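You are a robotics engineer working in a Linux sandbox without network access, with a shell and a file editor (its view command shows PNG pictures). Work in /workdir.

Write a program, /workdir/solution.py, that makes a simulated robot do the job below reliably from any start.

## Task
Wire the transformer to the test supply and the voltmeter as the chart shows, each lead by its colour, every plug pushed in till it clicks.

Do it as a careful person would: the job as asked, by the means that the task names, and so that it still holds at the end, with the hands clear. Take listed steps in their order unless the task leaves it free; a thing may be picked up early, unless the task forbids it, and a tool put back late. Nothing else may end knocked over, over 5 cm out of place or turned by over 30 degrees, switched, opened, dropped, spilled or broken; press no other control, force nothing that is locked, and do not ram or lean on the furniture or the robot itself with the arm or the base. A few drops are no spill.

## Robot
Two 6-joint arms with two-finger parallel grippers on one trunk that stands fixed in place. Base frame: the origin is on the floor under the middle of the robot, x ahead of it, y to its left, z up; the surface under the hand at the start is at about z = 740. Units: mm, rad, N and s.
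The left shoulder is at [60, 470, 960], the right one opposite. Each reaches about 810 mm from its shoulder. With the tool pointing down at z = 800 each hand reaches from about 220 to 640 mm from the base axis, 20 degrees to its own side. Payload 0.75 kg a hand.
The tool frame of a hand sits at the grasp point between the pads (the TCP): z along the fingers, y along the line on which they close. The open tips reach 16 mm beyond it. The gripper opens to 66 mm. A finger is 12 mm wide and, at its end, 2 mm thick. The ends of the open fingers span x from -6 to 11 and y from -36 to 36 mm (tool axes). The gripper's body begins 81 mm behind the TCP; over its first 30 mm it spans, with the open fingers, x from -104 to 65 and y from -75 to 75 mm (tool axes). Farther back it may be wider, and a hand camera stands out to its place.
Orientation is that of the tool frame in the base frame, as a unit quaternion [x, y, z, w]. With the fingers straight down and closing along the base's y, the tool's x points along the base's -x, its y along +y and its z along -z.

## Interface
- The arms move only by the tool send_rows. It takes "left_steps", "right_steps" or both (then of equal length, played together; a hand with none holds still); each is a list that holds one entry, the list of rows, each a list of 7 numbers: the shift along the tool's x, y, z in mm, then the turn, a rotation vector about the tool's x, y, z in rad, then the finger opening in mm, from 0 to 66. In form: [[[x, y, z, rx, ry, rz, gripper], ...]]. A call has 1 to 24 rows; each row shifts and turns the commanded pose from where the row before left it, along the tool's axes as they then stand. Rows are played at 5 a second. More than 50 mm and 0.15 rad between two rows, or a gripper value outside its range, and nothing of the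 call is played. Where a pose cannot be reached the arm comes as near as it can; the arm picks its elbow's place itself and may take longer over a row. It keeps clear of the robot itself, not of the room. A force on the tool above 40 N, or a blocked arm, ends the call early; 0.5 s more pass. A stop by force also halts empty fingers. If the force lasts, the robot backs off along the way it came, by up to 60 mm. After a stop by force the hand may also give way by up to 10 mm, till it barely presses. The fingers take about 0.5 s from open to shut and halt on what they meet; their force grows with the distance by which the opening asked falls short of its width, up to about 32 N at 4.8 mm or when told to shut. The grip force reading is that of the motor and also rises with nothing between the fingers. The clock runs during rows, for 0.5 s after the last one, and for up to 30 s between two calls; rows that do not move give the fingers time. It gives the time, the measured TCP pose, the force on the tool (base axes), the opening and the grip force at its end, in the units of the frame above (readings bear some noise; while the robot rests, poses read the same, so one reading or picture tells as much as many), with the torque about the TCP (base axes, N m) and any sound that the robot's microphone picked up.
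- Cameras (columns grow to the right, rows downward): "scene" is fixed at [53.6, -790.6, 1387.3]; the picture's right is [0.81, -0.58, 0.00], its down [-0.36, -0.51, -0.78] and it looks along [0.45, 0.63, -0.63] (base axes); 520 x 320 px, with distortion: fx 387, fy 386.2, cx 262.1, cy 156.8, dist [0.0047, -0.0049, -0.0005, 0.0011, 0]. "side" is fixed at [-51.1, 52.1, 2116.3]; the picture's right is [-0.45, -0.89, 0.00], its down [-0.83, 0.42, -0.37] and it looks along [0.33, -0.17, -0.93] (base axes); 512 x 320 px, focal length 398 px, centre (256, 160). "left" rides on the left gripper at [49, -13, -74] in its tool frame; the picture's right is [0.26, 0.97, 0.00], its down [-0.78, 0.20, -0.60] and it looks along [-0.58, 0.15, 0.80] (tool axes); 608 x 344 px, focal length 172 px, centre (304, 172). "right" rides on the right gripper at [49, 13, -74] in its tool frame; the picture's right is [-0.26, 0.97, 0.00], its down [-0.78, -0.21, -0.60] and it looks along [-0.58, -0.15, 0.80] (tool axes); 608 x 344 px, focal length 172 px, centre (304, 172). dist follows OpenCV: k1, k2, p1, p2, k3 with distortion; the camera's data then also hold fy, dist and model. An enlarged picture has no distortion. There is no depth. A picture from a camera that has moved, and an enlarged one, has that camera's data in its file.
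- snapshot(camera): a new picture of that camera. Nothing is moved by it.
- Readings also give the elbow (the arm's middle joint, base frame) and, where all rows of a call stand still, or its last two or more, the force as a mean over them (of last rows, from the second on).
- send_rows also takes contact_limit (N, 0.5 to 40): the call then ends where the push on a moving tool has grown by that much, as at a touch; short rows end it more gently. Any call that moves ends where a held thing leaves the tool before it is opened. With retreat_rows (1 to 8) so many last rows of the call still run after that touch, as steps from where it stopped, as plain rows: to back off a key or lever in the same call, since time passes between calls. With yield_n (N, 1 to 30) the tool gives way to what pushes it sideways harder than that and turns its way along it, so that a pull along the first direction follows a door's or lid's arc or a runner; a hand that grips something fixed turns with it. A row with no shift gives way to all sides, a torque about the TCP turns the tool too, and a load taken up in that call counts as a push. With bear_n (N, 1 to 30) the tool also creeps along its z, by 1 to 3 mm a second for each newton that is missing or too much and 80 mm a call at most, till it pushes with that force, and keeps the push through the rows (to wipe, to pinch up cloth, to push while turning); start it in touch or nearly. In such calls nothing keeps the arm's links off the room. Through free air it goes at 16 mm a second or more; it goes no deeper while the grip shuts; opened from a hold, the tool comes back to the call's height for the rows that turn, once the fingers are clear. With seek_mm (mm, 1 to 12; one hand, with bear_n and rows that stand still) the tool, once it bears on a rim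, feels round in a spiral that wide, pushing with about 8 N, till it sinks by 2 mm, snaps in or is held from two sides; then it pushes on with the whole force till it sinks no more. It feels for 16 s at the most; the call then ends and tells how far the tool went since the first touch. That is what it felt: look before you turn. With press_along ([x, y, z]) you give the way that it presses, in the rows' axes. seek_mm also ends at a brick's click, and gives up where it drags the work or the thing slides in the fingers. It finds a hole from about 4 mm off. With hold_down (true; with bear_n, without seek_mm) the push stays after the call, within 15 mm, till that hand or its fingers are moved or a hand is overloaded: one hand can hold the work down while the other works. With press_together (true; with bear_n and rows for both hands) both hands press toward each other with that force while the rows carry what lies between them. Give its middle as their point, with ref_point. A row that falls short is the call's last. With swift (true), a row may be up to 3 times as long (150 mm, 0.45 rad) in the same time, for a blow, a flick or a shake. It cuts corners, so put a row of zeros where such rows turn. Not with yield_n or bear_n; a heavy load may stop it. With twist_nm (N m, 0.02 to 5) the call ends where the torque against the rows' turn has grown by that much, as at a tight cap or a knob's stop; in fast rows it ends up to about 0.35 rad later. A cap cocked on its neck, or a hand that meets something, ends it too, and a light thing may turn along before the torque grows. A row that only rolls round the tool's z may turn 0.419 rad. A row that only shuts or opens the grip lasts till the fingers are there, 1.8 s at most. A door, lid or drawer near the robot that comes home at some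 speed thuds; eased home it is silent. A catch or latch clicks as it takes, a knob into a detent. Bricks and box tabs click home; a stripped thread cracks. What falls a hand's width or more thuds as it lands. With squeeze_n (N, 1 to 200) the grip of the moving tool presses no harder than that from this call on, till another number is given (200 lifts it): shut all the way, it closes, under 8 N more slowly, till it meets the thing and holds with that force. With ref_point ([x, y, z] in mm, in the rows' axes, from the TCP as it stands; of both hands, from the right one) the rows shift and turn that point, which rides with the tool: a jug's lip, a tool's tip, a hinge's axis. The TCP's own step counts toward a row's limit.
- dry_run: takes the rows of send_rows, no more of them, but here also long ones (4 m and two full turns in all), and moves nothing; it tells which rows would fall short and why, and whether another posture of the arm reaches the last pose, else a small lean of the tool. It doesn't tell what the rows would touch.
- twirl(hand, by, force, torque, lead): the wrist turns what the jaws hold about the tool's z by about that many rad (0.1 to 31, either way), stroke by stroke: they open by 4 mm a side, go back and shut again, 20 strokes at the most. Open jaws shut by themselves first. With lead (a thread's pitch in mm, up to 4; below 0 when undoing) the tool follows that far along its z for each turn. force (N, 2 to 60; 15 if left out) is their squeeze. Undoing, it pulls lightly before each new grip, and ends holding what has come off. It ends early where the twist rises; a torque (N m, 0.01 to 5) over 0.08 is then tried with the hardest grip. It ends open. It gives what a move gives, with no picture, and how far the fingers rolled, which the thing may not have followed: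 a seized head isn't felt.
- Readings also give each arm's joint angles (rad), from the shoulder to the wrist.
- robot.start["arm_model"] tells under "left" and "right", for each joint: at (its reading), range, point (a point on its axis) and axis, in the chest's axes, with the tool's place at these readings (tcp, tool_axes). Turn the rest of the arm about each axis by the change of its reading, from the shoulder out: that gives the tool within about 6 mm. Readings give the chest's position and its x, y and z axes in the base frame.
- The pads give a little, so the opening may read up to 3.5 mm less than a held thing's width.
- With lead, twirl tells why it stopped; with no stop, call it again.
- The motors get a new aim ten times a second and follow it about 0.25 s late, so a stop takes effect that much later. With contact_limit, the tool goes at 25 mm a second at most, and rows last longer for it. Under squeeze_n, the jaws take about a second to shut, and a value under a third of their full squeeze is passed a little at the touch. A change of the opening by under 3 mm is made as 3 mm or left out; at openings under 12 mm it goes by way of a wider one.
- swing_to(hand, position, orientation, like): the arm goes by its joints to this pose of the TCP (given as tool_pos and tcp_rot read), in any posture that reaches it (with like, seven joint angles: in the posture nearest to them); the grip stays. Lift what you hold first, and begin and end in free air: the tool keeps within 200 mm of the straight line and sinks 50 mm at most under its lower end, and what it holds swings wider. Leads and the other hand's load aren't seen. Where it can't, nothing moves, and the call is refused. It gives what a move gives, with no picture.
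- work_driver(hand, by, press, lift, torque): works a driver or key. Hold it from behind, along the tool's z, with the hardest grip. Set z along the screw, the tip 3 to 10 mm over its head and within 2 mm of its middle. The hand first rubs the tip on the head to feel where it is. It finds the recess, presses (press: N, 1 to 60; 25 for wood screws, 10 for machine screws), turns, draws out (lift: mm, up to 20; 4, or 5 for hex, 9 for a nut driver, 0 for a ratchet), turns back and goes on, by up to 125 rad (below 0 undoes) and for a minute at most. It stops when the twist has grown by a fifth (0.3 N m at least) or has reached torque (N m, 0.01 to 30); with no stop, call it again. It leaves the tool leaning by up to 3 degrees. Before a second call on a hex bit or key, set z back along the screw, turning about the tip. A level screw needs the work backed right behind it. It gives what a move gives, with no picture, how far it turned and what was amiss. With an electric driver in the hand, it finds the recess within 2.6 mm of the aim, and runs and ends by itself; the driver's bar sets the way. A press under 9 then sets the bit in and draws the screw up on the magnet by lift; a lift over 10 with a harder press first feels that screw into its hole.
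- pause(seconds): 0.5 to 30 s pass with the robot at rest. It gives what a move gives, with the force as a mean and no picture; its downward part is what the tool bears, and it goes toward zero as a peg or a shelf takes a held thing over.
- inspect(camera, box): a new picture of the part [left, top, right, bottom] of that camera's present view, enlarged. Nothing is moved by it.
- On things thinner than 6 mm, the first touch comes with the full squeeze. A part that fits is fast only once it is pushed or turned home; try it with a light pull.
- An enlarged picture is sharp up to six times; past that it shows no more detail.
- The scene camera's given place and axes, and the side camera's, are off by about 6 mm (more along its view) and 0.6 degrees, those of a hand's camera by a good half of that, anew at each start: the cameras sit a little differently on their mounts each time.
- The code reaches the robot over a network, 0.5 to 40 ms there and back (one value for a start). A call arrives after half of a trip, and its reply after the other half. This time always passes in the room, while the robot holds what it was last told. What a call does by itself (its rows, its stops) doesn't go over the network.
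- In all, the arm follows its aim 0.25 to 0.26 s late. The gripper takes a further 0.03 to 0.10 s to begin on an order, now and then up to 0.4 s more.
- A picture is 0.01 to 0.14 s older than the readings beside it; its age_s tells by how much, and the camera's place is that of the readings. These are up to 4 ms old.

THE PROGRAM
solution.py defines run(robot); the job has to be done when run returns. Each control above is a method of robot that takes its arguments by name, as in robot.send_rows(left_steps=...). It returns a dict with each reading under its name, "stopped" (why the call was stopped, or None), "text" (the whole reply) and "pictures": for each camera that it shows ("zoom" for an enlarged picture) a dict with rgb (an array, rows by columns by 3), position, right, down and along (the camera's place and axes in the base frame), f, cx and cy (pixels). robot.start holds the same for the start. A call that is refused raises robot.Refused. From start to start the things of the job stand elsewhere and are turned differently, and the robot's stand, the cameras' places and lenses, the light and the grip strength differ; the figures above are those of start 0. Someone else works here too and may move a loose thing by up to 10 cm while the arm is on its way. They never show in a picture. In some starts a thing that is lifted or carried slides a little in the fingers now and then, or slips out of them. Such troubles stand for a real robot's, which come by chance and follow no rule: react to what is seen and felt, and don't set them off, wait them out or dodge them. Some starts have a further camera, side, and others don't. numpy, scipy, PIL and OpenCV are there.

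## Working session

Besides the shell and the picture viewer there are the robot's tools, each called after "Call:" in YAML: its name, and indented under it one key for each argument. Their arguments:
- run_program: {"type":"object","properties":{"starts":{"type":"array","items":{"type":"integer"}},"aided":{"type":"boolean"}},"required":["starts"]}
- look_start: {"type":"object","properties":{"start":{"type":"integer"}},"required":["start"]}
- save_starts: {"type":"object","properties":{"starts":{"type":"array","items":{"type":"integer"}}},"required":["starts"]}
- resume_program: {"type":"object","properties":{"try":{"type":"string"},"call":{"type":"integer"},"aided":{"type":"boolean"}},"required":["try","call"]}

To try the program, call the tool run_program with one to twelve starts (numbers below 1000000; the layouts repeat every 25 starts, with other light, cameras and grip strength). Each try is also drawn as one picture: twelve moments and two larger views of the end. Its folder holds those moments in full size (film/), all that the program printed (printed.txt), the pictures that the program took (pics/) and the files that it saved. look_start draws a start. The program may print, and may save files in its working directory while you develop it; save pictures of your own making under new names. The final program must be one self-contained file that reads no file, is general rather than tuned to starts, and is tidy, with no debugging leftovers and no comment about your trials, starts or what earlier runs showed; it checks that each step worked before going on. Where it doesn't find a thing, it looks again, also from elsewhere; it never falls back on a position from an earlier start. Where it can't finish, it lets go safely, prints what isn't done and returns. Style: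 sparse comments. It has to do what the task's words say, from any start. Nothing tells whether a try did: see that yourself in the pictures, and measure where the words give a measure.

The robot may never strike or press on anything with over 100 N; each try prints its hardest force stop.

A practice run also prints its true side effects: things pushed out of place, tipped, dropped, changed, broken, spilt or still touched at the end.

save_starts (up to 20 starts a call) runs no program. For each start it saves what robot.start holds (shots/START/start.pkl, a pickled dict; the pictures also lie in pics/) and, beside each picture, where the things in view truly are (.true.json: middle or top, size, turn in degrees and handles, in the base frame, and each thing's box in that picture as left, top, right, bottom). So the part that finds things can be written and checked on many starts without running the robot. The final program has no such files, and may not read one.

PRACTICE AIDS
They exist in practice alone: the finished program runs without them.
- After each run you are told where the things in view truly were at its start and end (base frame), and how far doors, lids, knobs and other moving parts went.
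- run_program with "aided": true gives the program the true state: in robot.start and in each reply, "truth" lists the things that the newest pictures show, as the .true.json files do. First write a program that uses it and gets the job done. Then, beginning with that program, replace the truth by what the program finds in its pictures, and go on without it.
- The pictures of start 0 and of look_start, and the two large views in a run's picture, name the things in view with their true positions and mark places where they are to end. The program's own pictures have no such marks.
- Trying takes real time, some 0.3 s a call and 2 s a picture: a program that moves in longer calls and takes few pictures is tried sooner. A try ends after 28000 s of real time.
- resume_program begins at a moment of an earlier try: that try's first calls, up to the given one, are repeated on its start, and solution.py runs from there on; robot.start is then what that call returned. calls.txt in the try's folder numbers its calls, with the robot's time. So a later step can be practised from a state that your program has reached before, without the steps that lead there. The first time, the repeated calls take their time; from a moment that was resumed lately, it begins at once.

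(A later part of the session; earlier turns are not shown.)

```bash
cd /workdir; cat dev/src/s4_arm.py; cat dev/exp15.py; cat dev/h7.py
```

```text
# ---------------------------------------------------------------- arms

UPPER_ARM, FOREARM, HAND = np.array([59.55, 0, 300]), 300., 199.7
LOW = np.array([-3.054, -1.815, .035, -3.054, -1.833, -3.054])
HIGH = np.array([3.054, 1.222, 3.107, 3.054, 2.199, 3.054])
# A joint's aim leads it by SAG, and by PLAY in the way that it moves.
SAG = np.array([0, -18, -4, 0, 0, 0]) * 1e-3
PLAY = np.array([4, 18, 9, 3, 6, 3]) * 1e-3
STIFFNESS = np.array([160, 150, 260, 85, 180, 100]) * 1e3
# Spread of: joint zeros, the bench's place, the camera's turn and shift on its mount
CAL_SIGMA = np.r_[np.radians([1.5, .7, .7, 3.5, 2, 3.5]), 50, 90, 4, np.radians([.35] * 3), 3, 3, 3]
POSE_SIGMA = np.r_[np.radians([.12] * 3), .4, .4, .4]


def camera_axes(picture):
    u, _, vt = np.linalg.svd(np.array([picture['right'], picture['down'], picture['along']]).T)
    return u @ vt


class Arm:
    def __init__(self, robot, side):
        self.robot, self.side = robot, side
        self.sign = 1 if side == 'left' else -1
        start = robot.start
        self.shoulder = np.round(np.array(start['arm_model'][side]['point'][1]) + start['chest position'])
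        self.pair, self.clicked, self.popped = [self], False, False
        self.read(start)
        self.way, self.sag = np.zeros(6), SAG.copy()
        self.aim, self.grip = self.q.copy(), 66.
        p, R = self.nominal(self.q)
        picture = start['pictures'][side]
        self.mount = R.T @ (picture['position'] - p), R.T @ camera_axes(picture)
        self.lens = picture['f'], np.array([picture['cx'], picture['cy']])
        self.prior = np.zeros(15)
        self.prior[6:9] = -510, 0, -TABLE_Z
        self.cal, self.cov = self.prior.copy(), np.diag(CAL_SIGMA ** 2)
        self.mount_info, self.mount_seen = np.zeros((6, 6)), np.zeros(6)
        self.sightings = []

    # kinematics

    def nominal(self, q):
        R1 = rz(q[0]) @ ry(q[1])
        R2 = R1 @ ry(q[2])
        R = R2 @ rz(q[3]) @ ry(q[4]) @ rz(q[5])
        return self.shoulder + R1 @ UPPER_ARM + FOREARM * R2[:, 2] + HAND * R[:, 2], R

    def jacobian(self, q):
        R1 = rz(q[0]) @ ry(q[1])
        R2 = R1 @ ry(q[2])
        R3 = R2 @ rz(q[3])
        elbow = self.shoulder + R1 @ UPPER_ARM
        wrist = elbow + FOREARM * R2[:, 2]
        z = (R3 @ ry(q[4]))[:, 2]
        axes = np.array([Z, R1[:, 1], R1[:, 1], R2[:, 2], R3[:, 1], z])
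        points = np.array([self.shoulder, self.shoulder, elbow, wrist, wrist, wrist])
        return np.r_[np.cross(axes, wrist + HAND * z - points).T, axes.T]

    def pose(self, q=None, cal=None):
        """The tool in the bench frame."""
        q, cal = self.q if q is None else q, self.cal if cal is None else cal
        p, R = self.nominal(q + cal[:6])
        return p + cal[6:9], R

    def camera(self, q=None, cal=None):
        cal = self.cal if cal is None else cal
        p, R = self.pose(q, cal)
        return p + R @ (self.mount[0] + cal[12:]), R @ rot(cal[9:12]) @ self.mount[1]

    def solutions(self, p, R):
        """Joint readings, within their ranges or not, that put the tool at this bench pose."""
        w = p - self.cal[6:9] - HAND * R[:, 2] - self.shoulder
        upper, offset = norm(UPPER_ARM), np.arctan2(UPPER_ARM[0], UPPER_ARM[2])
        c = (w @ w - upper ** 2 - FOREARM ** 2) / (2 * upper * FOREARM)
        if abs(c) > 1:
            return []
        waist, bend = np.arctan2(w[1], w[0]), np.arccos(c)
        lean = np.arctan2(np.hypot(w[0], w[1]), w[2]) - np.arctan2(FOREARM * np.sin(bend), upper + FOREARM * c)
        M = (rz(waist) @ ry(lean + bend)).T @ R
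        pitch = np.arccos(np.clip(M[2, 2], -1, 1))
        return [wrap(np.array([waist, lean - offset, bend + offset, np.arctan2(s * M[1, 2], s * M[0, 2]), s * pitch,
                               np.arctan2(s * M[2, 1], -s * M[2, 0])]) - self.cal[:6]) for s in (1, -1)]

    def nearest(self, p, R, like=None):
        like = self.q if like is None else like
        return min(self.solutions(p, R), key=lambda q: abs(q - like).sum(), default=None)

    def with_wrist(self, p, q):
        """These wrist angles, and the first three joints changed to bring the tool to p."""
        q = q.copy()
        for _ in range(5):
            J = self.jacobian(q)[:3, :3]
            q[:3] += np.linalg.solve(J.T @ J + 100 * np.eye(3), J.T @ (p - self.pose(q)[0]))
        return q

    # readings and moves

    def read(self, reply):
        """Take in a reply. The arm at rest creeps a little, so both are read."""
        self.reply = reply
        self.clicked |= 'snap' in str(reply.get('heard'))
        self.popped |= 'pop' in str(reply.get('heard'))
        for arm in self.pair:
            joints, p, quaternion, gap, arm.force = (np.array(reply[f'{arm.side}_{key}']) for key in (
                'joint angles', 'tool_pos', 'tcp_rot', 'finger_gap', 'force'))
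            arm.q, arm.gap = np.delete(joints, 2) * arm.mirror(), float(gap)
            arm.refine(p, Rotation.from_quat(quaternion).as_matrix())

    def refine(self, p, R):
        """Correct the joint readings to the tool's read pose, which is finer."""
        weight = np.array([10] * 3 + [1200] * 3)
        p0, R0 = self.nominal(self.q)
        J = self.jacobian(self.q) * weight[:, None]
        self.q = self.q + np.linalg.solve(J.T @ J + 1e5 * np.eye(6), J.T @ (np.r_[p - p0, rotvec(R @ R0.T)] * weight))

    def mirror(self):
        return np.array([-self.sign, 1, 1, -self.sign, 1, -self.sign])

    def play(self, aims, **options):
        """Send these joint aims as rows. Returns False where the arm was stopped."""
        for first in range(0, len(aims), 24):
            part, rows = aims[first:first + 24], []
            p0, R0 = self.nominal(self.aim)
            for aim in part:
                p, R = self.nominal(aim)
                rows.append([*map(float, R0.T @ (p - p0)), *map(float, rotvec(R0.T @ R)), float(self.grip)])
                p0, R0 = p, R
            self.read(self.robot.send_rows(**{self.side + '_steps': [rows]}, **options))
            if self.reply['stopped'] or 'as far as the arm can' in self.reply['text']:
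                self.aim, self.way = self.q.copy(), np.zeros(6)
                return False
            self.aim = part[-1]
        return True

    def follow(self, path, speed=20., **options):
        """Move through these joint readings, leading each joint by its play."""
        path = np.array([self.q, *path])
        poses = [self.nominal(q) for q in path]
        cost = [max(norm(b[0] - a[0]) / speed, norm(rotvec(a[1].T @ b[1])) / .09, abs(dq).max() / .15, 1e-6)
                for a, b, dq in zip(poses, poses[1:], np.diff(path, axis=0))]
        total = np.r_[0, np.cumsum(cost)]
        n = int(np.ceil(total[-1]))
        marks = np.r_[(np.arange(n) + .5) / n, 1] * total[-1] if n > 1 else total[-1:]
        qs = np.array([np.interp(marks, total, column) for column in path.T]).T
        aims, lead, way, last = [], self.aim - self.q, self.way.copy(), self.q.copy()
        for q in qs:
            moves = abs(q - last) > .0012
            turned = moves & (np.sign(q - last) != way)
            way, last = np.where(turned, np.sign(q - last), way), np.where(moves, q, last)
            lead = np.where(turned | (abs(q - self.q) > .15), self.sag + way * PLAY, lead)
            aims.append(np.clip(q + lead, LOW + .004, HIGH - .004))
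        self.way = way
        if not self.play(self.spaced(aims), **options):
            return False
        moved = way * (self.q - qs[max(0, len(qs) - 4)] if len(qs) > 3 else self.q - path[0]) > .012
        if not options and abs(self.aim - self.q).max() < .07:
            self.sag[1:3] += (.4 * moved * (self.aim - self.q - way * PLAY - self.sag))[1:3]
        return True

    def spaced(self, aims):
        out = [self.aim]
        for aim in aims:
            (p0, R0), (p1, R1) = self.nominal(out[-1]), self.nominal(aim)
            n = int(max(norm(p1 - p0) / 45, norm(rotvec(R0.T @ R1)) / .135)) + 1
            out += list(np.linspace(out[-1], aim, n + 1)[1:])
        return out[1:]

    def swing(self, q):
        p, R = self.nominal(q)
        self.read(self.robot.swing_to(
            hand=self.side, position=p.tolist(), orientation=Rotation.from_matrix(R).as_quat().tolist(),
            like=np.insert(q * self.mirror(), 2, 0).tolist()))
        self.aim, self.way = q.copy(), np.zeros(6)

    def path(self, start, q, via=()):
        """Postures on the way from start to q, the tool on straight lines through the via points."""
        points = np.array([self.pose(start)[0], *via, self.pose(q)[0]])
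        total = np.r_[0, np.cumsum(norm(np.diff(points, axis=0)) + 1e-3)]
        shares = np.union1d(np.linspace(0, 1, 17)[1:], total[1:] / total[-1])
        path = [self.with_wrist(np.array([np.interp(u * total[-1], total, c) for c in points.T]),
                                start + u * (q - start)) for u in shares]
        return path[:-1] + [q]

    def line(self, p, R=None, speed=15., **options):
        """A straight move of the tool."""
        p0, R0 = self.pose()
        turn = np.zeros(3) if R is None else rotvec(R @ R0.T)
        n = int(max(norm(p - p0) / 12, norm(turn) / .08)) + 1
        path = [self.q]
        for u in np.arange(1, n + 1) / n:
            q = self.nearest(p0 + u * (p - p0), rot(u * turn) @ R0, path[-1])
            if q is None:
                return False
            path.append(q)
        return self.follow(path[1:], speed, **options)

    def relax(self):
        self.way = np.zeros(6)
        return self.play(self.spaced([self.q + self.sag]))

    def fingers(self, opening):
        self.grip = opening
        return self.play([self.aim] * 3)

    # pictures and calibration

    def look(self, at=None, width=200):
        """A picture, enlarged round a bench point if one is given."""
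        t, R = self.camera()
        if at is None:
            picture = self.robot.snapshot(camera=self.side)['pictures'][self.side]
        else:
            f, c = self.lens
            d = (at - t) @ R
            half = width / 2 * c / c[0]
            middle = np.clip(c + f * d[:2] / max(d[2], 1), half, 2 * c - half)
            box = [int(round(v)) for v in (*(middle - half), *(middle + half))]
            picture = self.robot.inspect(camera=self.side, box=box)['pictures']['zoom']
        R = camera_axes(picture) @ self.mount[1].T
        self.refine(picture['position'] - R @ self.mount[0], R)
        view = View(picture, *self.camera())
        view.open = view.mask.copy()
        p, R = self.pose()
        for side in (-1, 1):
            for piece in (FINGER_TIP, FINGER_ROOT):
                view.hide(p + finger(piece, self.gap, side) @ R.T, .004 if self.mount_info.any() else .05)
        view.hide(p + np.array([[x, y, -62] for x in (-14, 25) for y in (-85, 85)]) @ R.T)
        return view

    def hidden(self, q, points):
        """How many of these bench points the open fingers would hide from the camera."""
        p, R = self.pose(q)
        t, C = self.mount

        def pixels(P):
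            d = (P - t) @ C
            return d[:, :2] / np.maximum(d[:, 2:], 1)

        fingers = [pixels(finger(FINGER_TIP, 66, side)) for side in (-1, 1)]
        return sum(depth_in(outline, uv) > -.05 for outline in fingers for uv in pixels((points - p) @ R))

    def check_fingers(self, view):
        """Find the camera's place on its mount from the open fingers' edges."""
        edges, pose, mask = finger_edges(self.gap), (view.t, view.R), view.mask
        view.t, view.R, view.mask = *self.mount, view.open
        edges.slide(view, 14)
        ok, _, H = edges.fit(view, np.diag(CAL_SIGMA[9:] ** 2), (8, 6, 4, 3, 2))
        if ok.sum() > .8 * len(ok):
            x = np.r_[rotvec(view.R @ self.mount[1].T), view.t - self.mount[0]]
            self.mount_seen, self.mount_info = x, np.linalg.inv(
                np.linalg.inv(H + np.diag(CAL_SIGMA[9:] ** -2.) / 9) + np.diag([1e-6] * 3 + [.1] * 3))
            self.calibrate()
        (view.t, view.R), view.mask = pose, mask

    def camera_slopes(self, q):
        t, R = self.camera(q)
        steps = np.diag(CAL_SIGMA * 1e-3)
        moved = [self.camera(q, self.cal + step) for step in steps]
        turns = rotvec(np.array([m[1] for m in moved]) @ R.T)
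        return t, R, (np.c_[turns, np.array([m[0] for m in moved]) - t] / steps.sum(1)[:, None]).T

    def calibrate(self):
        for _ in range(3 if len(self.sightings) < 6 else 1):
            H = np.diag(CAL_SIGMA ** -2.)
            g = H @ (self.prior - self.cal)
            H[9:, 9:] += self.mount_info
            g[9:] += self.mount_info @ (self.mount_seen - self.cal[9:])
            for q, t_seen, R_seen, info in self.sightings:
                t, R, J = self.camera_slopes(q)
                r = np.r_[rotvec(R_seen @ R.T), t_seen - t]
                w = 1 / (1 + r @ info @ r / 25) if len(self.sightings) > 5 else 1
                H += w * J.T @ info @ J
                g += w * J.T @ info @ r
            self.cov = np.linalg.inv(H)
            self.cal = self.cal + self.cov @ g

    def sight_panels(self, view, edges):
        """Fit the instruments' fronts in the view and learn from it. Returns whether they fit."""
        t, R, J = self.camera_slopes(self.q)
        cov = 2 * J @ self.cov @ J.T + np.diag(4 * POSE_SIGMA ** 2)
        doubt = np.sqrt(np.trace(cov[:3, :3]) + np.trace(cov[3:, 3:]) / (t[0] ** 2 + t[2] ** 2))
        for attempt in range(5):
            view.t, view.R = t, R
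            if attempt and doubt < .041:
                cov, doubt = cov * (.041 / doubt) ** 2, .041
            if doubt > .04 and match_sketch(view, cov) < .5:
                continue
            edges.slide(view, min(.035, 1.5 * doubt) * view.f)
            reaches = attempt % 2 * (12, 9) + (6, 5, 4, 3, 2.5, 2) if doubt > .015 else (4, 3, 2)
            ok, seen, H = edges.fit(view, cov, reaches)
            view.fit = ok.sum(), seen.sum(), doubt  # DEV
            share = ok.sum() / max(1, seen.sum())
            if ok.sum() > 70 and share > (.66 if doubt > .015 else .5) or ok.sum() > 22 and share > .8 and doubt < .02:
                info = np.linalg.inv(np.linalg.inv(H + np.linalg.inv(cov) / 100) + np.diag(POSE_SIGMA ** 2))
                self.sightings.append((self.q.copy(), view.t, view.R, info))
                self.calibrate()
                return True
        view.t, view.R = t, R
        return False


def main(r):
    import pickle
    s=dict(pickle.load(open('/workdir/shots/11/start.pkl','rb')))
    a=r.snapshot(camera='left');b=r.snapshot(camera='right')
    s.update(r.pause(seconds=.5));s['pictures']={**a['pictures'],**b['pictures']};r.start=s;r.log.append(('start',{},s))
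    job=Job(r);job.seated=set(SEATED);job.clicked=set(SEATED)
    job.prepare()
    for _ in range(10):
        if not job.open_sockets('blue'): break
        job.tries['blue']+=1;job.attempt(job.step,'blue')
    print(job.open_sockets('blue'))
SEATED=[s for s in WANTED if s!='primary 0']
exec(open('off.py').read())
def views(run):
    L=load(run)
    for i,(n,kw,r) in enumerate(L):
        if n=='plug' and list(kw['sigma'])==[4,3,8,4,4,1.5] and L[i-1][0]=='inspect':
            v=View(L[i-1][2]['pictures']['zoom'],kw['t'],kw['R']);v.mask=kw['mask'];yield i,v,Plug(kw['colour'],kw['p'],kw['A'])
def propped(view,plug,slope):
    A=rz(np.radians(plug.yaw))@ry(np.radians(slope))
    z=max(FLAT,1.7+12*np.sin(np.radians(slope)))+15*np.sin(np.radians(slope))
    m=plug.at(-15);m=m+(view.t-m)*(z-m[2])/(view.t[2]-m[2])
    return Plug(plug.colour,m+15*A[:,0],A)
if __name__=='__main__':
  for run in sys.argv[1:]:
    for i,v,g in views(run):
        f=fit_plug(v,g,[4,3,8,4,4,1.5])
        if f.score<.45: continue
        out='%s:%d %-5s d%.0f %.2f %.2f p%.0f z%.0f |'%(run[:3],i,g.colour,norm(v.t-f.p),f.score,f.fit,-np.degrees(np.arcsin(f.axis[2])),f.at(-15)[2])
        for s in (12,24):
            r=fit_plug(v,propped(v,f,s),[4,5,6,2,2,1.5]);out+='  %.2f %.2f p%.0f z%.0f'%(r.score,r.fit,-np.degrees(np.arcsin(r.axis[2])),r.at(-15)[2])
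        print(out)
```

```bash
cd /workdir; sed -n 1,450p dev/src/s6_job.py
```

```text
# ---------------------------------------------------------------- the job

PARK = np.array([-.47, -.55, 2.33, .22, 1.11, 2.43])
# Places (x, y, z) and turns (tilt, yaw, roll) from which the left hand sights the instruments
SIGHTS = (((-180, 120, 260), (45, 0, 0)), ((-170, 60, 200), (45, -25, -10)), ((-160, 220, 170), (45, 15, 15)),
          ((-120, 120, 130), (40, 20, -15)), ((-90, 200, 90), (35, 0, 10)), ((-90, 90, 90), (35, 0, -10)))
TRIES = 12


class Trouble(Exception):
    pass


class Job:
    def __init__(self, robot):
        self.robot = robot
        self.arms = [Arm(robot, side) for side in ('left', 'right')]
        for arm in self.arms:
            arm.pair = self.arms
        self.bench, self.shaken = Bench(np.zeros(3), np.eye(3)), False
        self.active, self.held, self.grasp = None, None, None
        self.seated, self.clicked, self.doubtful = set(), set(), set()
        self.loose = {colour: [] for colour in CHART}
        self.cords = {colour: np.zeros(MAP_POINTS.shape[:2], bool) for colour in CHART}
        self.tries = dict.fromkeys(CHART, 0)
        self.misses, self.laid, self.pressed, self.costs = [], [], [], {}

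    def open_sockets(self, colour):
        return [socket for socket in CHART[colour] if socket not in self.seated]

    def boxes(self, cords=False):
        """The instruments and the seated plugs; if asked, also the room in which their cords hang."""
        sizes = [((-42, 0), (-7, 7), (-7, 7))] + cords * [((-110, 0), (-28, 28), (-57, 2))]
        seats = [self.bench.seat(socket) for socket in sorted(self.seated)]
        return np.array([*self.bench.boxes, *(bounds(seat.p + box_points(*size, 500) @ seat.A.T)
                                              for seat in seats for size in sizes)])

    def carried(self):
        return self.held.out_of(*self.active.pose())

    # moving about

    def other(self, arm):
        return self.arms[arm is self.arms[0]]

    def holds(self, arm):
        return self.held is not None and arm is self.active

    def room(self, arm, q, boxes):
        room = clearance(arm, q, max(arm.gap, arm.grip), boxes)
        if self.holds(arm) and not self.grasp.by_cord:
            room = min(room, box_distance(self.held.out_of(*arm.pose(q)).at(np.array([PIN, 0])), boxes) - 7)
        return room

    def routes(self, arm, q):
        """Ways to a posture, the lowest first. A lead is carried high, or it would rake the wired cords."""
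        p0, p1 = arm.pose()[0], arm.pose(q)[0]
        high = self.holds(arm) and not self.grasp.by_cord and self.seated and norm((p1 - p0)[:2]) > 45
        for up, back in ((0, 0), (1, 0), (30, 0), (30, 30), (70, 0), (70, 30), (70, 70), (130, 30), (130, -40)):
            if up >= 70 or not high:
                shares = (.03, .97) if high else (.15, .85)
                via = [np.r_[(p0 + u * (p1 - p0))[:2], max(p0[2], p1[2]) + up] - back * X for u in shares]
                yield arm.path(arm.q, q, via if up else [])
        if not self.holds(arm):
            free = np.array([-60, p1[1], 320])
            stops = [arm.q, arm.with_wrist(free, arm.q), arm.with_wrist(free, q), q]
            yield [step for a, b in zip(stops, stops[1:]) for step in arm.path(a, b)]

    def route(self, arm, q):
        """The first way to a posture that keeps clear, else the clearest."""
        boxes, tried = self.boxes(cords=True), []
        need = min(15, self.room(arm, arm.q, boxes), self.room(arm, q, boxes)) - 1
        for path in self.routes(arm, q):
            tried.append((min(self.room(arm, step, boxes) for step in path), path))
            if tried[-1][0] >= need:
                break
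        if tried[-1][0] < need: print('  go room %.0f need %.0f' % (max(r[0] for r in tried), need), q)  # DEV
        return max(tried, key=lambda r: r[0])[1]

    def travel(self, arm, q):
        """Bring the arm to this posture through free air."""
        for _ in range(3):
            arm.follow(self.route(arm, q), 20 if self.holds(arm) else 30)
            self.check(arm)
            if arm.reply['stopped']:
                arm.fingers(max(arm.grip, 40))
                self.withdraw(arm, 40)
            elif abs(arm.q - q).max() < .08:
                return
        if self.holds(arm) or arm.reply['stopped']:
            raise Trouble(f'the {arm.side} arm cannot get there')
        arm.swing(q)

    def withdraw(self, arm, by=HOVER):
        p, R = arm.pose()
        if not arm.line(p - by * R[:, 2]) and not arm.reply['stopped']:
            arm.line(arm.pose()[0] + by * Z)

    def park(self, arm):
        q = PARK * [arm.sign, 1, 1, arm.sign, 1, arm.sign]
        if abs(arm.q - q).max() > .15:
            self.travel(arm, q)

    def go(self, arm, q):
        self.park(self.other(arm))
        self.active = arm
        self.travel(arm, q)

    def check(self, arm):
        """After a move: what was held is still held, and nothing has caught."""
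        self.shaken |= bool(arm.reply['stopped'])
        if self.holds(arm) and arm.gap < .8 * self.grasp.gaps[0]:
            self.loose[self.held.colour].append(self.carried())
            self.held = None
            raise Trouble('the lead slipped out of the fingers')
        if self.holds(arm) and arm.reply['stopped']:
            raise Trouble('the lead or the hand caught on something')

    # seeing

    def sighting(self, arm, place, turn):
        q = posture(arm, np.multiply(place, [1, arm.sign, 1]), hand_axes(*np.multiply(turn, [1, arm.sign, arm.sign])))
        if q is None or self.room(arm, q, self.boxes(cords=True)) < 10:
            return False
        arm.grip = 66.
        self.go(arm, q)
        return True

    def calibrate(self, arm):
        for k, sight in 2 * list(enumerate(SIGHTS)):
            if k == 0 and len(arm.sightings) >= 6:
                return
            if (k < 2 or arm.sightings) and self.sighting(arm, *sight):
                view = arm.look()
                if not arm.mount_info.any():
                    arm.check_fingers(view)
                if arm.sight_panels(view, self.bench.edges):
                    middle = np.array([0, np.clip(arm.pose()[0][1], -200, 200), SOCKET_Z])
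                    arm.sight_panels(arm.look(middle, 300), self.bench.edges)
        if len(arm.sightings) < 4:
            raise Trouble(f'the {arm.side} camera does not find the instruments')

    def hide_plugs(self, view, sockets=()):
        for socket in (*self.seated, *sockets):
            view.hide(self.bench.seat(socket).hull(8.5))

    def find_transformer(self):
        """See whether the transformer has been shifted."""
        self.shaken = False
        for arm, sight in itertools.product((self.active, self.other(self.active)), (SIGHTS[1], SIGHTS[0])):
            if self.sighting(arm, *sight):
                view = arm.look(self.bench.p + SOCKET_Z * Z, 300)
                self.hide_plugs(view, self.doubtful)
                self.robot.note('transformer', t=view.t, R=view.R, mask=view.mask.copy(), p=self.bench.p, A=self.bench.A)  # DEV
                bench = self.bench.refitted(view)
                if bench:
                    print('  transformer at', bench.p, np.degrees(rotvec(bench.A)[2]).round(1))  # DEV
                    if max(norm(bench.seat(s).p - self.bench.seat(s).p) for s in WANTED) > 1.5:
                        self.bench, self.costs = bench, {}
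                    return

    def viewpoint(self, arm, point):
        """The cost of a posture that looks down on this part of the table, and that posture."""
        options, boxes = [], self.boxes(cords=True)
        for back, height, tilt, yaw in itertools.product((50, 15, -25), (130, 170), (30, 12), (0, -25)):
            p = np.array([min(point[0] - back, -90), point[1], height])
            q = posture(arm, p, hand_axes(tilt, arm.sign * yaw))
            if q is not None and clearance(arm, q, 66, boxes) > 15:
                twist = max(0, abs(q[3]) - 1.6)
                options.append((strain(q) + twist + (50 - back - tilt - yaw) / 60 + height / 80, q))
        cost, q = min(options, key=lambda o: o[0], default=(np.inf, None))
        return cost + 1.5 * (arm is not self.active), q

    def map_table(self, arm):
        """Take a picture and note the cords in it. Returns its top view and the detail there."""
        view = arm.look()
        self.hide_plugs(view)
        for low, high in self.bench.boxes[:-1]:
            view.hide(box_points(*zip(low, high), 500))
        self.robot.note('scan', t=view.t, R=view.R, mask=view.mask, colours=())  # DEV
        rgb, detail = top_view(view)
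        for colour, cord in self.cords.items():
            cord[detail > .55] = cord_pixels(rgb, colour)[detail > .55]
        return rgb, detail

    def scan(self, point, colours=(), arm=None):
        """Look down on a point; note the cords round it, and the plugs of these colours."""
        _, q, arm = min([(*self.viewpoint(a, point), a) for a in ([arm] if arm else self.arms)], key=lambda o: o[0])
        if q is None:
            return
        arm.grip = 66.
        self.go(arm, q)
        rgb, detail = self.map_table(arm)
        for colour in colours:
            known, wanted = self.loose[colour], len(self.open_sockets(colour))
            for guess in lying_plugs(rgb, detail > .4, colour)[:3]:
                if len(known) == wanted or any(norm(p.at(-15) - guess.at(-15)) < 20 for p in known):
                    continue
                plug = self.examine(arm, guess)
                if plug and all(norm(p.at(-15) - plug.at(-15)) > 11 for p in known):
                    known.append(plug)

    def examine(self, arm, guess):
        """A lying plug's pose from an enlarged picture, or None if it isn't there."""
        middle, sigma = guess.at(-10), [4, 3, 8, 4, 4, 1.5]
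        view = arm.look(middle, np.clip(21000 / norm(arm.camera()[0] - middle), 100, 220))
        self.robot.note('plug', t=view.t, R=view.R, mask=view.mask, colour=guess.colour, p=guess.p, A=guess.A, sigma=sigma)  # DEV
        plug = fit_plug(view, guess, sigma)
        if plug.fit + plug.score < 1.5:
            turned = fit_plug(view, plug.moved(np.array([0, 0, np.pi, 0, 0, 0])), sigma)
            plug = turned if turned.fit + 2 * turned.score > plug.fit + 2 * plug.score + .1 else plug
        plug.crowd = crowding(view, plug)
        print('  see', guess.colour, plug.at(-13).round(1), round(plug.yaw), '%.2f %.2f c%.1f' % (plug.score, plug.fit, plug.crowd), self.robot.error(plug), len(self.robot.log) - 1)  # DEV
        return plug if plug.plausible() else None

    def find(self, colour):
        """Look anew for this lead's loose plugs: where they were, then everywhere."""
        wanted = len(self.open_sockets(colour))
        places = [plug.at(-15) for plug in self.loose[colour]]
        near = np.mean([p[1] for p in places] or [SOCKETS[s][1] for s in CHART[colour]])
        grid = np.array(list(itertools.product((-70, -190), range(-360, 361, 140)))) + rng.uniform(-25, 25, 2)
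        self.loose[colour] = []
        for point in places + sorted(grid, key=lambda p: abs(p[1] - near)):
            self.scan(point, [colour])
            if len(self.loose[colour]) == wanted:
                return
        if not self.loose[colour]:
            self.tries[colour] += 3
            raise Trouble(f'no loose {colour} plug is to be seen')

    def look_at_held(self, view, sigma):
        """Refit the held plug in a picture of either hand's camera. Returns whether it fits."""
        p, R = self.active.pose()
        now = self.carried()
        for side in (-1, 1):
            view.hide(p + finger(FINGER_TIP, 15, side) @ R.T)
        self.robot.note('plug', t=view.t, R=view.R, mask=view.mask, colour=now.colour, p=now.p, A=now.A, sigma=sigma)  # DEV
        plug = fit_plug(view, now, sigma)
        if plug.fit < .7:
            plug = max(plug, fit_plug(view, now, np.multiply(sigma, 2.5)), key=lambda f: f.fit)
        h = plug.into(p, R); print('  held', h.at(PIN).round(1), 'ax %.1f %.1f' % (np.degrees(np.arctan2(h.axis[2], h.axis[0])), np.degrees(h.axis[1])), '%.2f %.2f' % (plug.score, plug.fit), self.robot.error(plug), len(self.robot.log) - 1)  # DEV
        fits = plug.fit > .25 and plug.fit + plug.score > .9
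        if fits:
            self.held = plug.into(p, R)
        return fits

    def sight_past(self, arm, view, sockets=()):
        """Lay the view onto the instruments' fronts, leaving out what stands before them."""
        mask = view.mask.copy()
        self.hide_plugs(view, sockets)
        if self.held:
            p, R = self.active.pose()
            view.hide(self.carried().hull(9))
            if arm is not self.active:
                view.hide(p + hand_points(20)[len(HAND_BODY):] @ R.T)
                view.hide(p + HAND_BODY @ R.T)
        t0 = view.t  # DEV
        found = arm.sight_panels(view, self.bench.edges.only(view.shows(view.project(self.bench.edges.P))))
        print('  sight', arm.side, found, int(view.fit[0]), int(view.fit[1]), (view.t - t0).round(1))  # DEV
        view.mask = mask
        return found

    def from_above(self, sigma, seat=None):
        """The holding hand's own camera tells how the plug lies sideways."""
        arm, middle = self.active, self.carried().at(-9)
        view = arm.look(.6 * middle + .4 * seat.p, 280) if seat else arm.look(middle, 170)
        if seat:
            self.sight_past(arm, view)
        view.mask = view.open
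        return self.look_at_held(view, sigma)

    def from_beside(self, sigma, seat):
        """The other hand's camera tells the plug's height and slope."""
        other = self.other(self.active)
        view = other.look(.5 * (self.carried().at(-9) + seat.p), 140)
        if not self.sight_past(other, view):
            self.shaken = True
            return False
        return self.look_at_held(view, sigma)

    def standing(self, view, socket):
        """How far a plug stands off the panel at this socket, or None if there is none."""
        seat = self.bench.seat(socket)
        plug = plug_in_socket(view, seat)
        self.robot.note('stand', t=view.t, R=view.R, mask=view.mask.copy(), socket=socket)  # DEV
        print('  stand', socket, plug and (plug.p - seat.p).round(1), plug and '%.2f %.2f' % (plug.score, plug.fit), plug and self.robot.error(plug), len(self.robot.log))  # DEV
        if not plug or plug.fit < .55:
            if socket_empty(view, seat):
                return None
            if socket in self.clicked:
                return 0.
        return plug and (seat.p - plug.p) @ seat.axis

    def survey(self, sockets):
        """Look down on neighbouring sockets. Returns how far each one's plug stands off."""
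        middle, gaps = np.mean([self.bench.seat(s).at(-20) for s in sockets], 0), dict.fromkeys(sockets)
        for _, q, arm in sorted([(*self.viewpoint(arm, middle), arm) for arm in self.arms], key=lambda o: o[0]):
            if q is not None and None in gaps.values():
                arm.grip = 66.
                self.go(arm, q)
                view = arm.look(middle, 170)
                self.sight_past(arm, view, sockets)
                for socket in sockets:
                    if gaps[socket] is None:
                        gaps[socket] = self.standing(view, socket)
        return gaps

    def watch(self, seat, back=75):
        """Bring the other hand's camera beside this socket, so far back from the panel."""
        other, options = self.other(self.active), []
        p, R = self.active.pose()
        boxes = np.r_[self.boxes(cords=True), [bounds(p + HAND_BODY @ R.T) + [[-20, -20, -20], [35, 20, 20]]]]
        f, c = other.lens
        for (aside, height), tilt, yaw, roll in itertools.product(
                ((190, 95), (230, 110), (280, 125), (230, 135), (280, 155)), (50, 35), (15, 35, 55), (0, 15, 30)):
            R = hand_axes(tilt, -other.sign * yaw, -other.sign * roll)
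            eye = seat.p + [-back, other.sign * aside, height]
            d = (seat.at(-25) - eye) @ R @ other.mount[1]
            off = abs(f * d[:2] / d[2] - [0, -35]) / (c - [75, 75])
            q = posture(other, eye - R @ other.mount[0], R) if d[2] > 0 and off.max() < 1 else None
            if q is not None and clearance(other, q, 66, boxes) > 12:
                hidden = other.hidden(q, seat.at(np.arange(0, -61, -20)))
                steep = 10 * max(0, height / aside - .5)
                options.append((strain(q) + aside / 60 + steep + off.max() + .6 * hidden, q))
        if options:
            other.grip = 66.
            self.travel(other, min(options, key=lambda o: o[0])[1])
        return bool(options)

    # planning

    def insertion_cost(self, grasp, socket):
        key = grasp.arm.side, grasp.tilt, socket
        if key not in self.costs:
            self.costs[key] = np.inf
            for margin, price in ((4, 1.5), (7, 0)):
                for cost, _, _ in insertions(grasp.arm, grasp.held(), self.bench.seat(socket), self.boxes(), margin):
                    self.costs[key] = min(self.costs[key], cost + price)
        return self.costs[key]

    def missed(self, point):
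        """How often the fingers have failed to take something here."""
        return sum(norm(point[:2] - miss[:2]) < 14 for miss in self.misses)

    def hanging(self, also=()):
        """The cords that hang from the sockets, by colour."""
        seats = {colour: [self.bench.seat(s) for s in sockets if s in self.seated or s in also]
                 for colour, sockets in CHART.items()}
        return {colour: hanging_cord(ends) for colour, ends in seats.items() if ends}

    def direct(self, plug, socket, also=()):
        """The cost and the grasp for taking this plug straight to the socket."""
        best, boxes, cords = (np.inf, None), self.boxes(), self.hanging(also)
        for arm, tilt, skew in itertools.product(self.arms, (30, 25, 35, 20), (0, -8, 8, -16, 16, -24, 24)):
            grasp = Grasp(arm, tilt, skew)
            cost = .04 * (abs(skew) + abs(tilt - 30)) + self.insertion_cost(grasp, socket)
            if cost < best[0]:
                cost += grasp.obstruction(plug, cords)
            way = grasp.approach(plug, boxes, 4) if cost < best[0] else None
            if way and cost + way[1] < best[0]:
                best = cost + way[1], grasp
        return best

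    def choose(self, colour):
        """The plug to take next, its socket, and the grasp if it can go there directly."""
        options = []
        for plug, socket in itertools.product(self.loose[colour], self.open_sockets(colour)):
            seat = self.bench.seat(socket)
            cost, grasp = self.direct(plug, socket)
            cost = min(cost, 8) + abs(plug.p[1] - seat.p[1]) / 200 + 2 * plug.crowd
            cost += 4 * max(0, self.missed(plug.at(-22)) - 1)
            for other, last in itertools.product(self.loose[colour], self.open_sockets(colour)):
                if other is not plug and last != socket:
                    apart = other.at(-BODY) - seat.at(-40)
                    turn = np.radians(np.clip(apart[1] * .45, -70, 70) - other.yaw)
                    after = other.moved(np.array([0, 0, turn, 0, 0, 0]))
                    crossed = apart[1] * (other.p[1] - plug.p[1]) < 0
                    cost += (.7 * min(self.direct(after, last, [socket])[0], 8) + max(0, norm(apart) - 200) / 15
                             + 5 * crossed + 2 * ramp(abs(apart[1]), 45, 20) * ramp(apart[0], -70, -30))
            options.append((cost, plug, socket, grasp))
        return min(options, key=lambda o: o[0])[1:]

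    def hindrance(self, first, second):
        """How much wiring the first lead would cover or sweep along the second one's plugs."""
        cost, cord = 0, hanging_cord([self.bench.seat(s) for s in CHART[first]])[:, :2]
        slack = ramp(norm(cord[0] - cord[-1]), 230, 160)
        for plug in self.loose[second]:
            point = plug.at(-18)[:2]
            beside = (ramp(norm(cord - point), 50, 15) * (1 + 1.5 * ramp(cord[:, 0], -85, -50))).max()
            # A slack cord may curl into a loop anywhere between its plugs.
            cost += max((.6 + .4 * slack) * beside, 2 * slack * ramp(depth_in(cord, point), -25, 0))
            if len(self.loose[first]) == 2:
                lying = [p.at(s)[:2] for p in self.loose[first] for s in (-BODY, -195)]
                cost += 2 * ramp(depth_in(lying, point), -12, 8)
        return cost

    def next_lead(self, colours):
        """A lead that is begun, else the one that least hinders the rest; one that failed often waits."""
        colours = [c for c in colours if self.tries[c] < TRIES / 2] or colours
        for colour in colours:
            if len(self.open_sockets(colour)) == 1:
                return colour
        table = {pair: self.hindrance(*pair) for pair in itertools.permutations(colours, 2)}
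        return min(itertools.permutations(colours),
                   key=lambda order: sum(table[pair] for pair in itertools.combinations(order, 2)))[0]

    def clutter(self, colour):
        """The distance to the other leads at each place of the table."""
        cords = np.any([cord for other, cord in self.cords.items() if other != colour], 0).astype(np.uint8)
        cords &= cv2.blur(cords * 25, (5, 5)) > 5
        return MAP_STEP * cv2.distanceTransform(1 - cords, cv2.DIST_L2, 3)

    def spots(self, plug):
        """Free places to lay this plug within its cord's reach, the best first: (cost, the plug there)."""
        clutter, spots = self.clutter(plug.colour), []
        ends = [self.bench.seat(s).at(-40) for s in CHART[plug.colour] if s in self.seated]
        ends += [p.at(-40) for p in self.loose[plug.colour] if p is not plug]
        seats = np.array([self.bench.seat(s).at(-60)[:2] for s in self.seated]).reshape(-1, 2)
        for x, y in itertools.product((-50, -75, -100, -130, -160), range(-360, 361, 20)):
            spot = Plug(plug.colour, np.array([x, y, FLAT]), np.eye(3))
            cost = 4 * ramp(on_map(clutter, spot.at(np.array([5, -20, -45]))), 45, 12).mean()
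            cost += 3 * ramp(norm(seats - spot.at(-18)[:2]), 75, 40).max(initial=0)
            for span in (norm(end - spot.at(-40)) for end in ends[:1]):
                cost += max(0, span - 140) / 40 + max(0, span - 230) / 4 + 3 * ramp(span, 60, 30)
            cost += 3 * sum(old.colour == plug.colour and norm(old.p - spot.p) < 35 for old in self.laid)
            spots.append((cost + norm(spot.p - plug.p) / 200, spot))
        return sorted(spots, key=lambda s: s[0])

    def laying(self, grasp, held, spot, margin):
        """How to lay the held plug there, coming from the pin's side: (cost, first posture, pose), or None."""
        shift, boxes = 55 * Z + (35 if grasp.by_cord else 0) * spot.axis, self.boxes()
        place = min(grasp.place, -BODY - CONE)
        for socket in self.seated.intersection(CHART[spot.colour]):
            if norm(spot.at(place) - self.bench.seat(socket).at(-40)) > CORD + place + 15:
                return None
        for k, grip in enumerate([held] + grasp.by_cord * [grasp.square(tilt).held() for tilt in (10, -8)]):
            p, R = holding(grip, spot.p, spot.A)
            p[2] = max(p[2] + .5, 1.5 - (FINGER_TIP[:4] @ R[2]).min()) + 2 * k
            way = stroke(grasp.arm, p, R, shift, 26, boxes, margin, grasp.forward)
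            if way:
                return way[1] + .5 * k, way[0], (p, R)
        return None

    def holds_on(self, plug):
        """Ways to get hold of a plug or its cord, the best first: (cost, what is held, the grasp)."""
        boxes, cords, clutter, holds = self.boxes(), self.hanging(), self.clutter(plug.colour), []
        places = [(-18, plug), (-8, plug)] + along_cord(self.cords[plug.colour], plug)[::2]
        for (place, thing), arm, (tilt, forward) in itertools.product(places, self.arms, (
```

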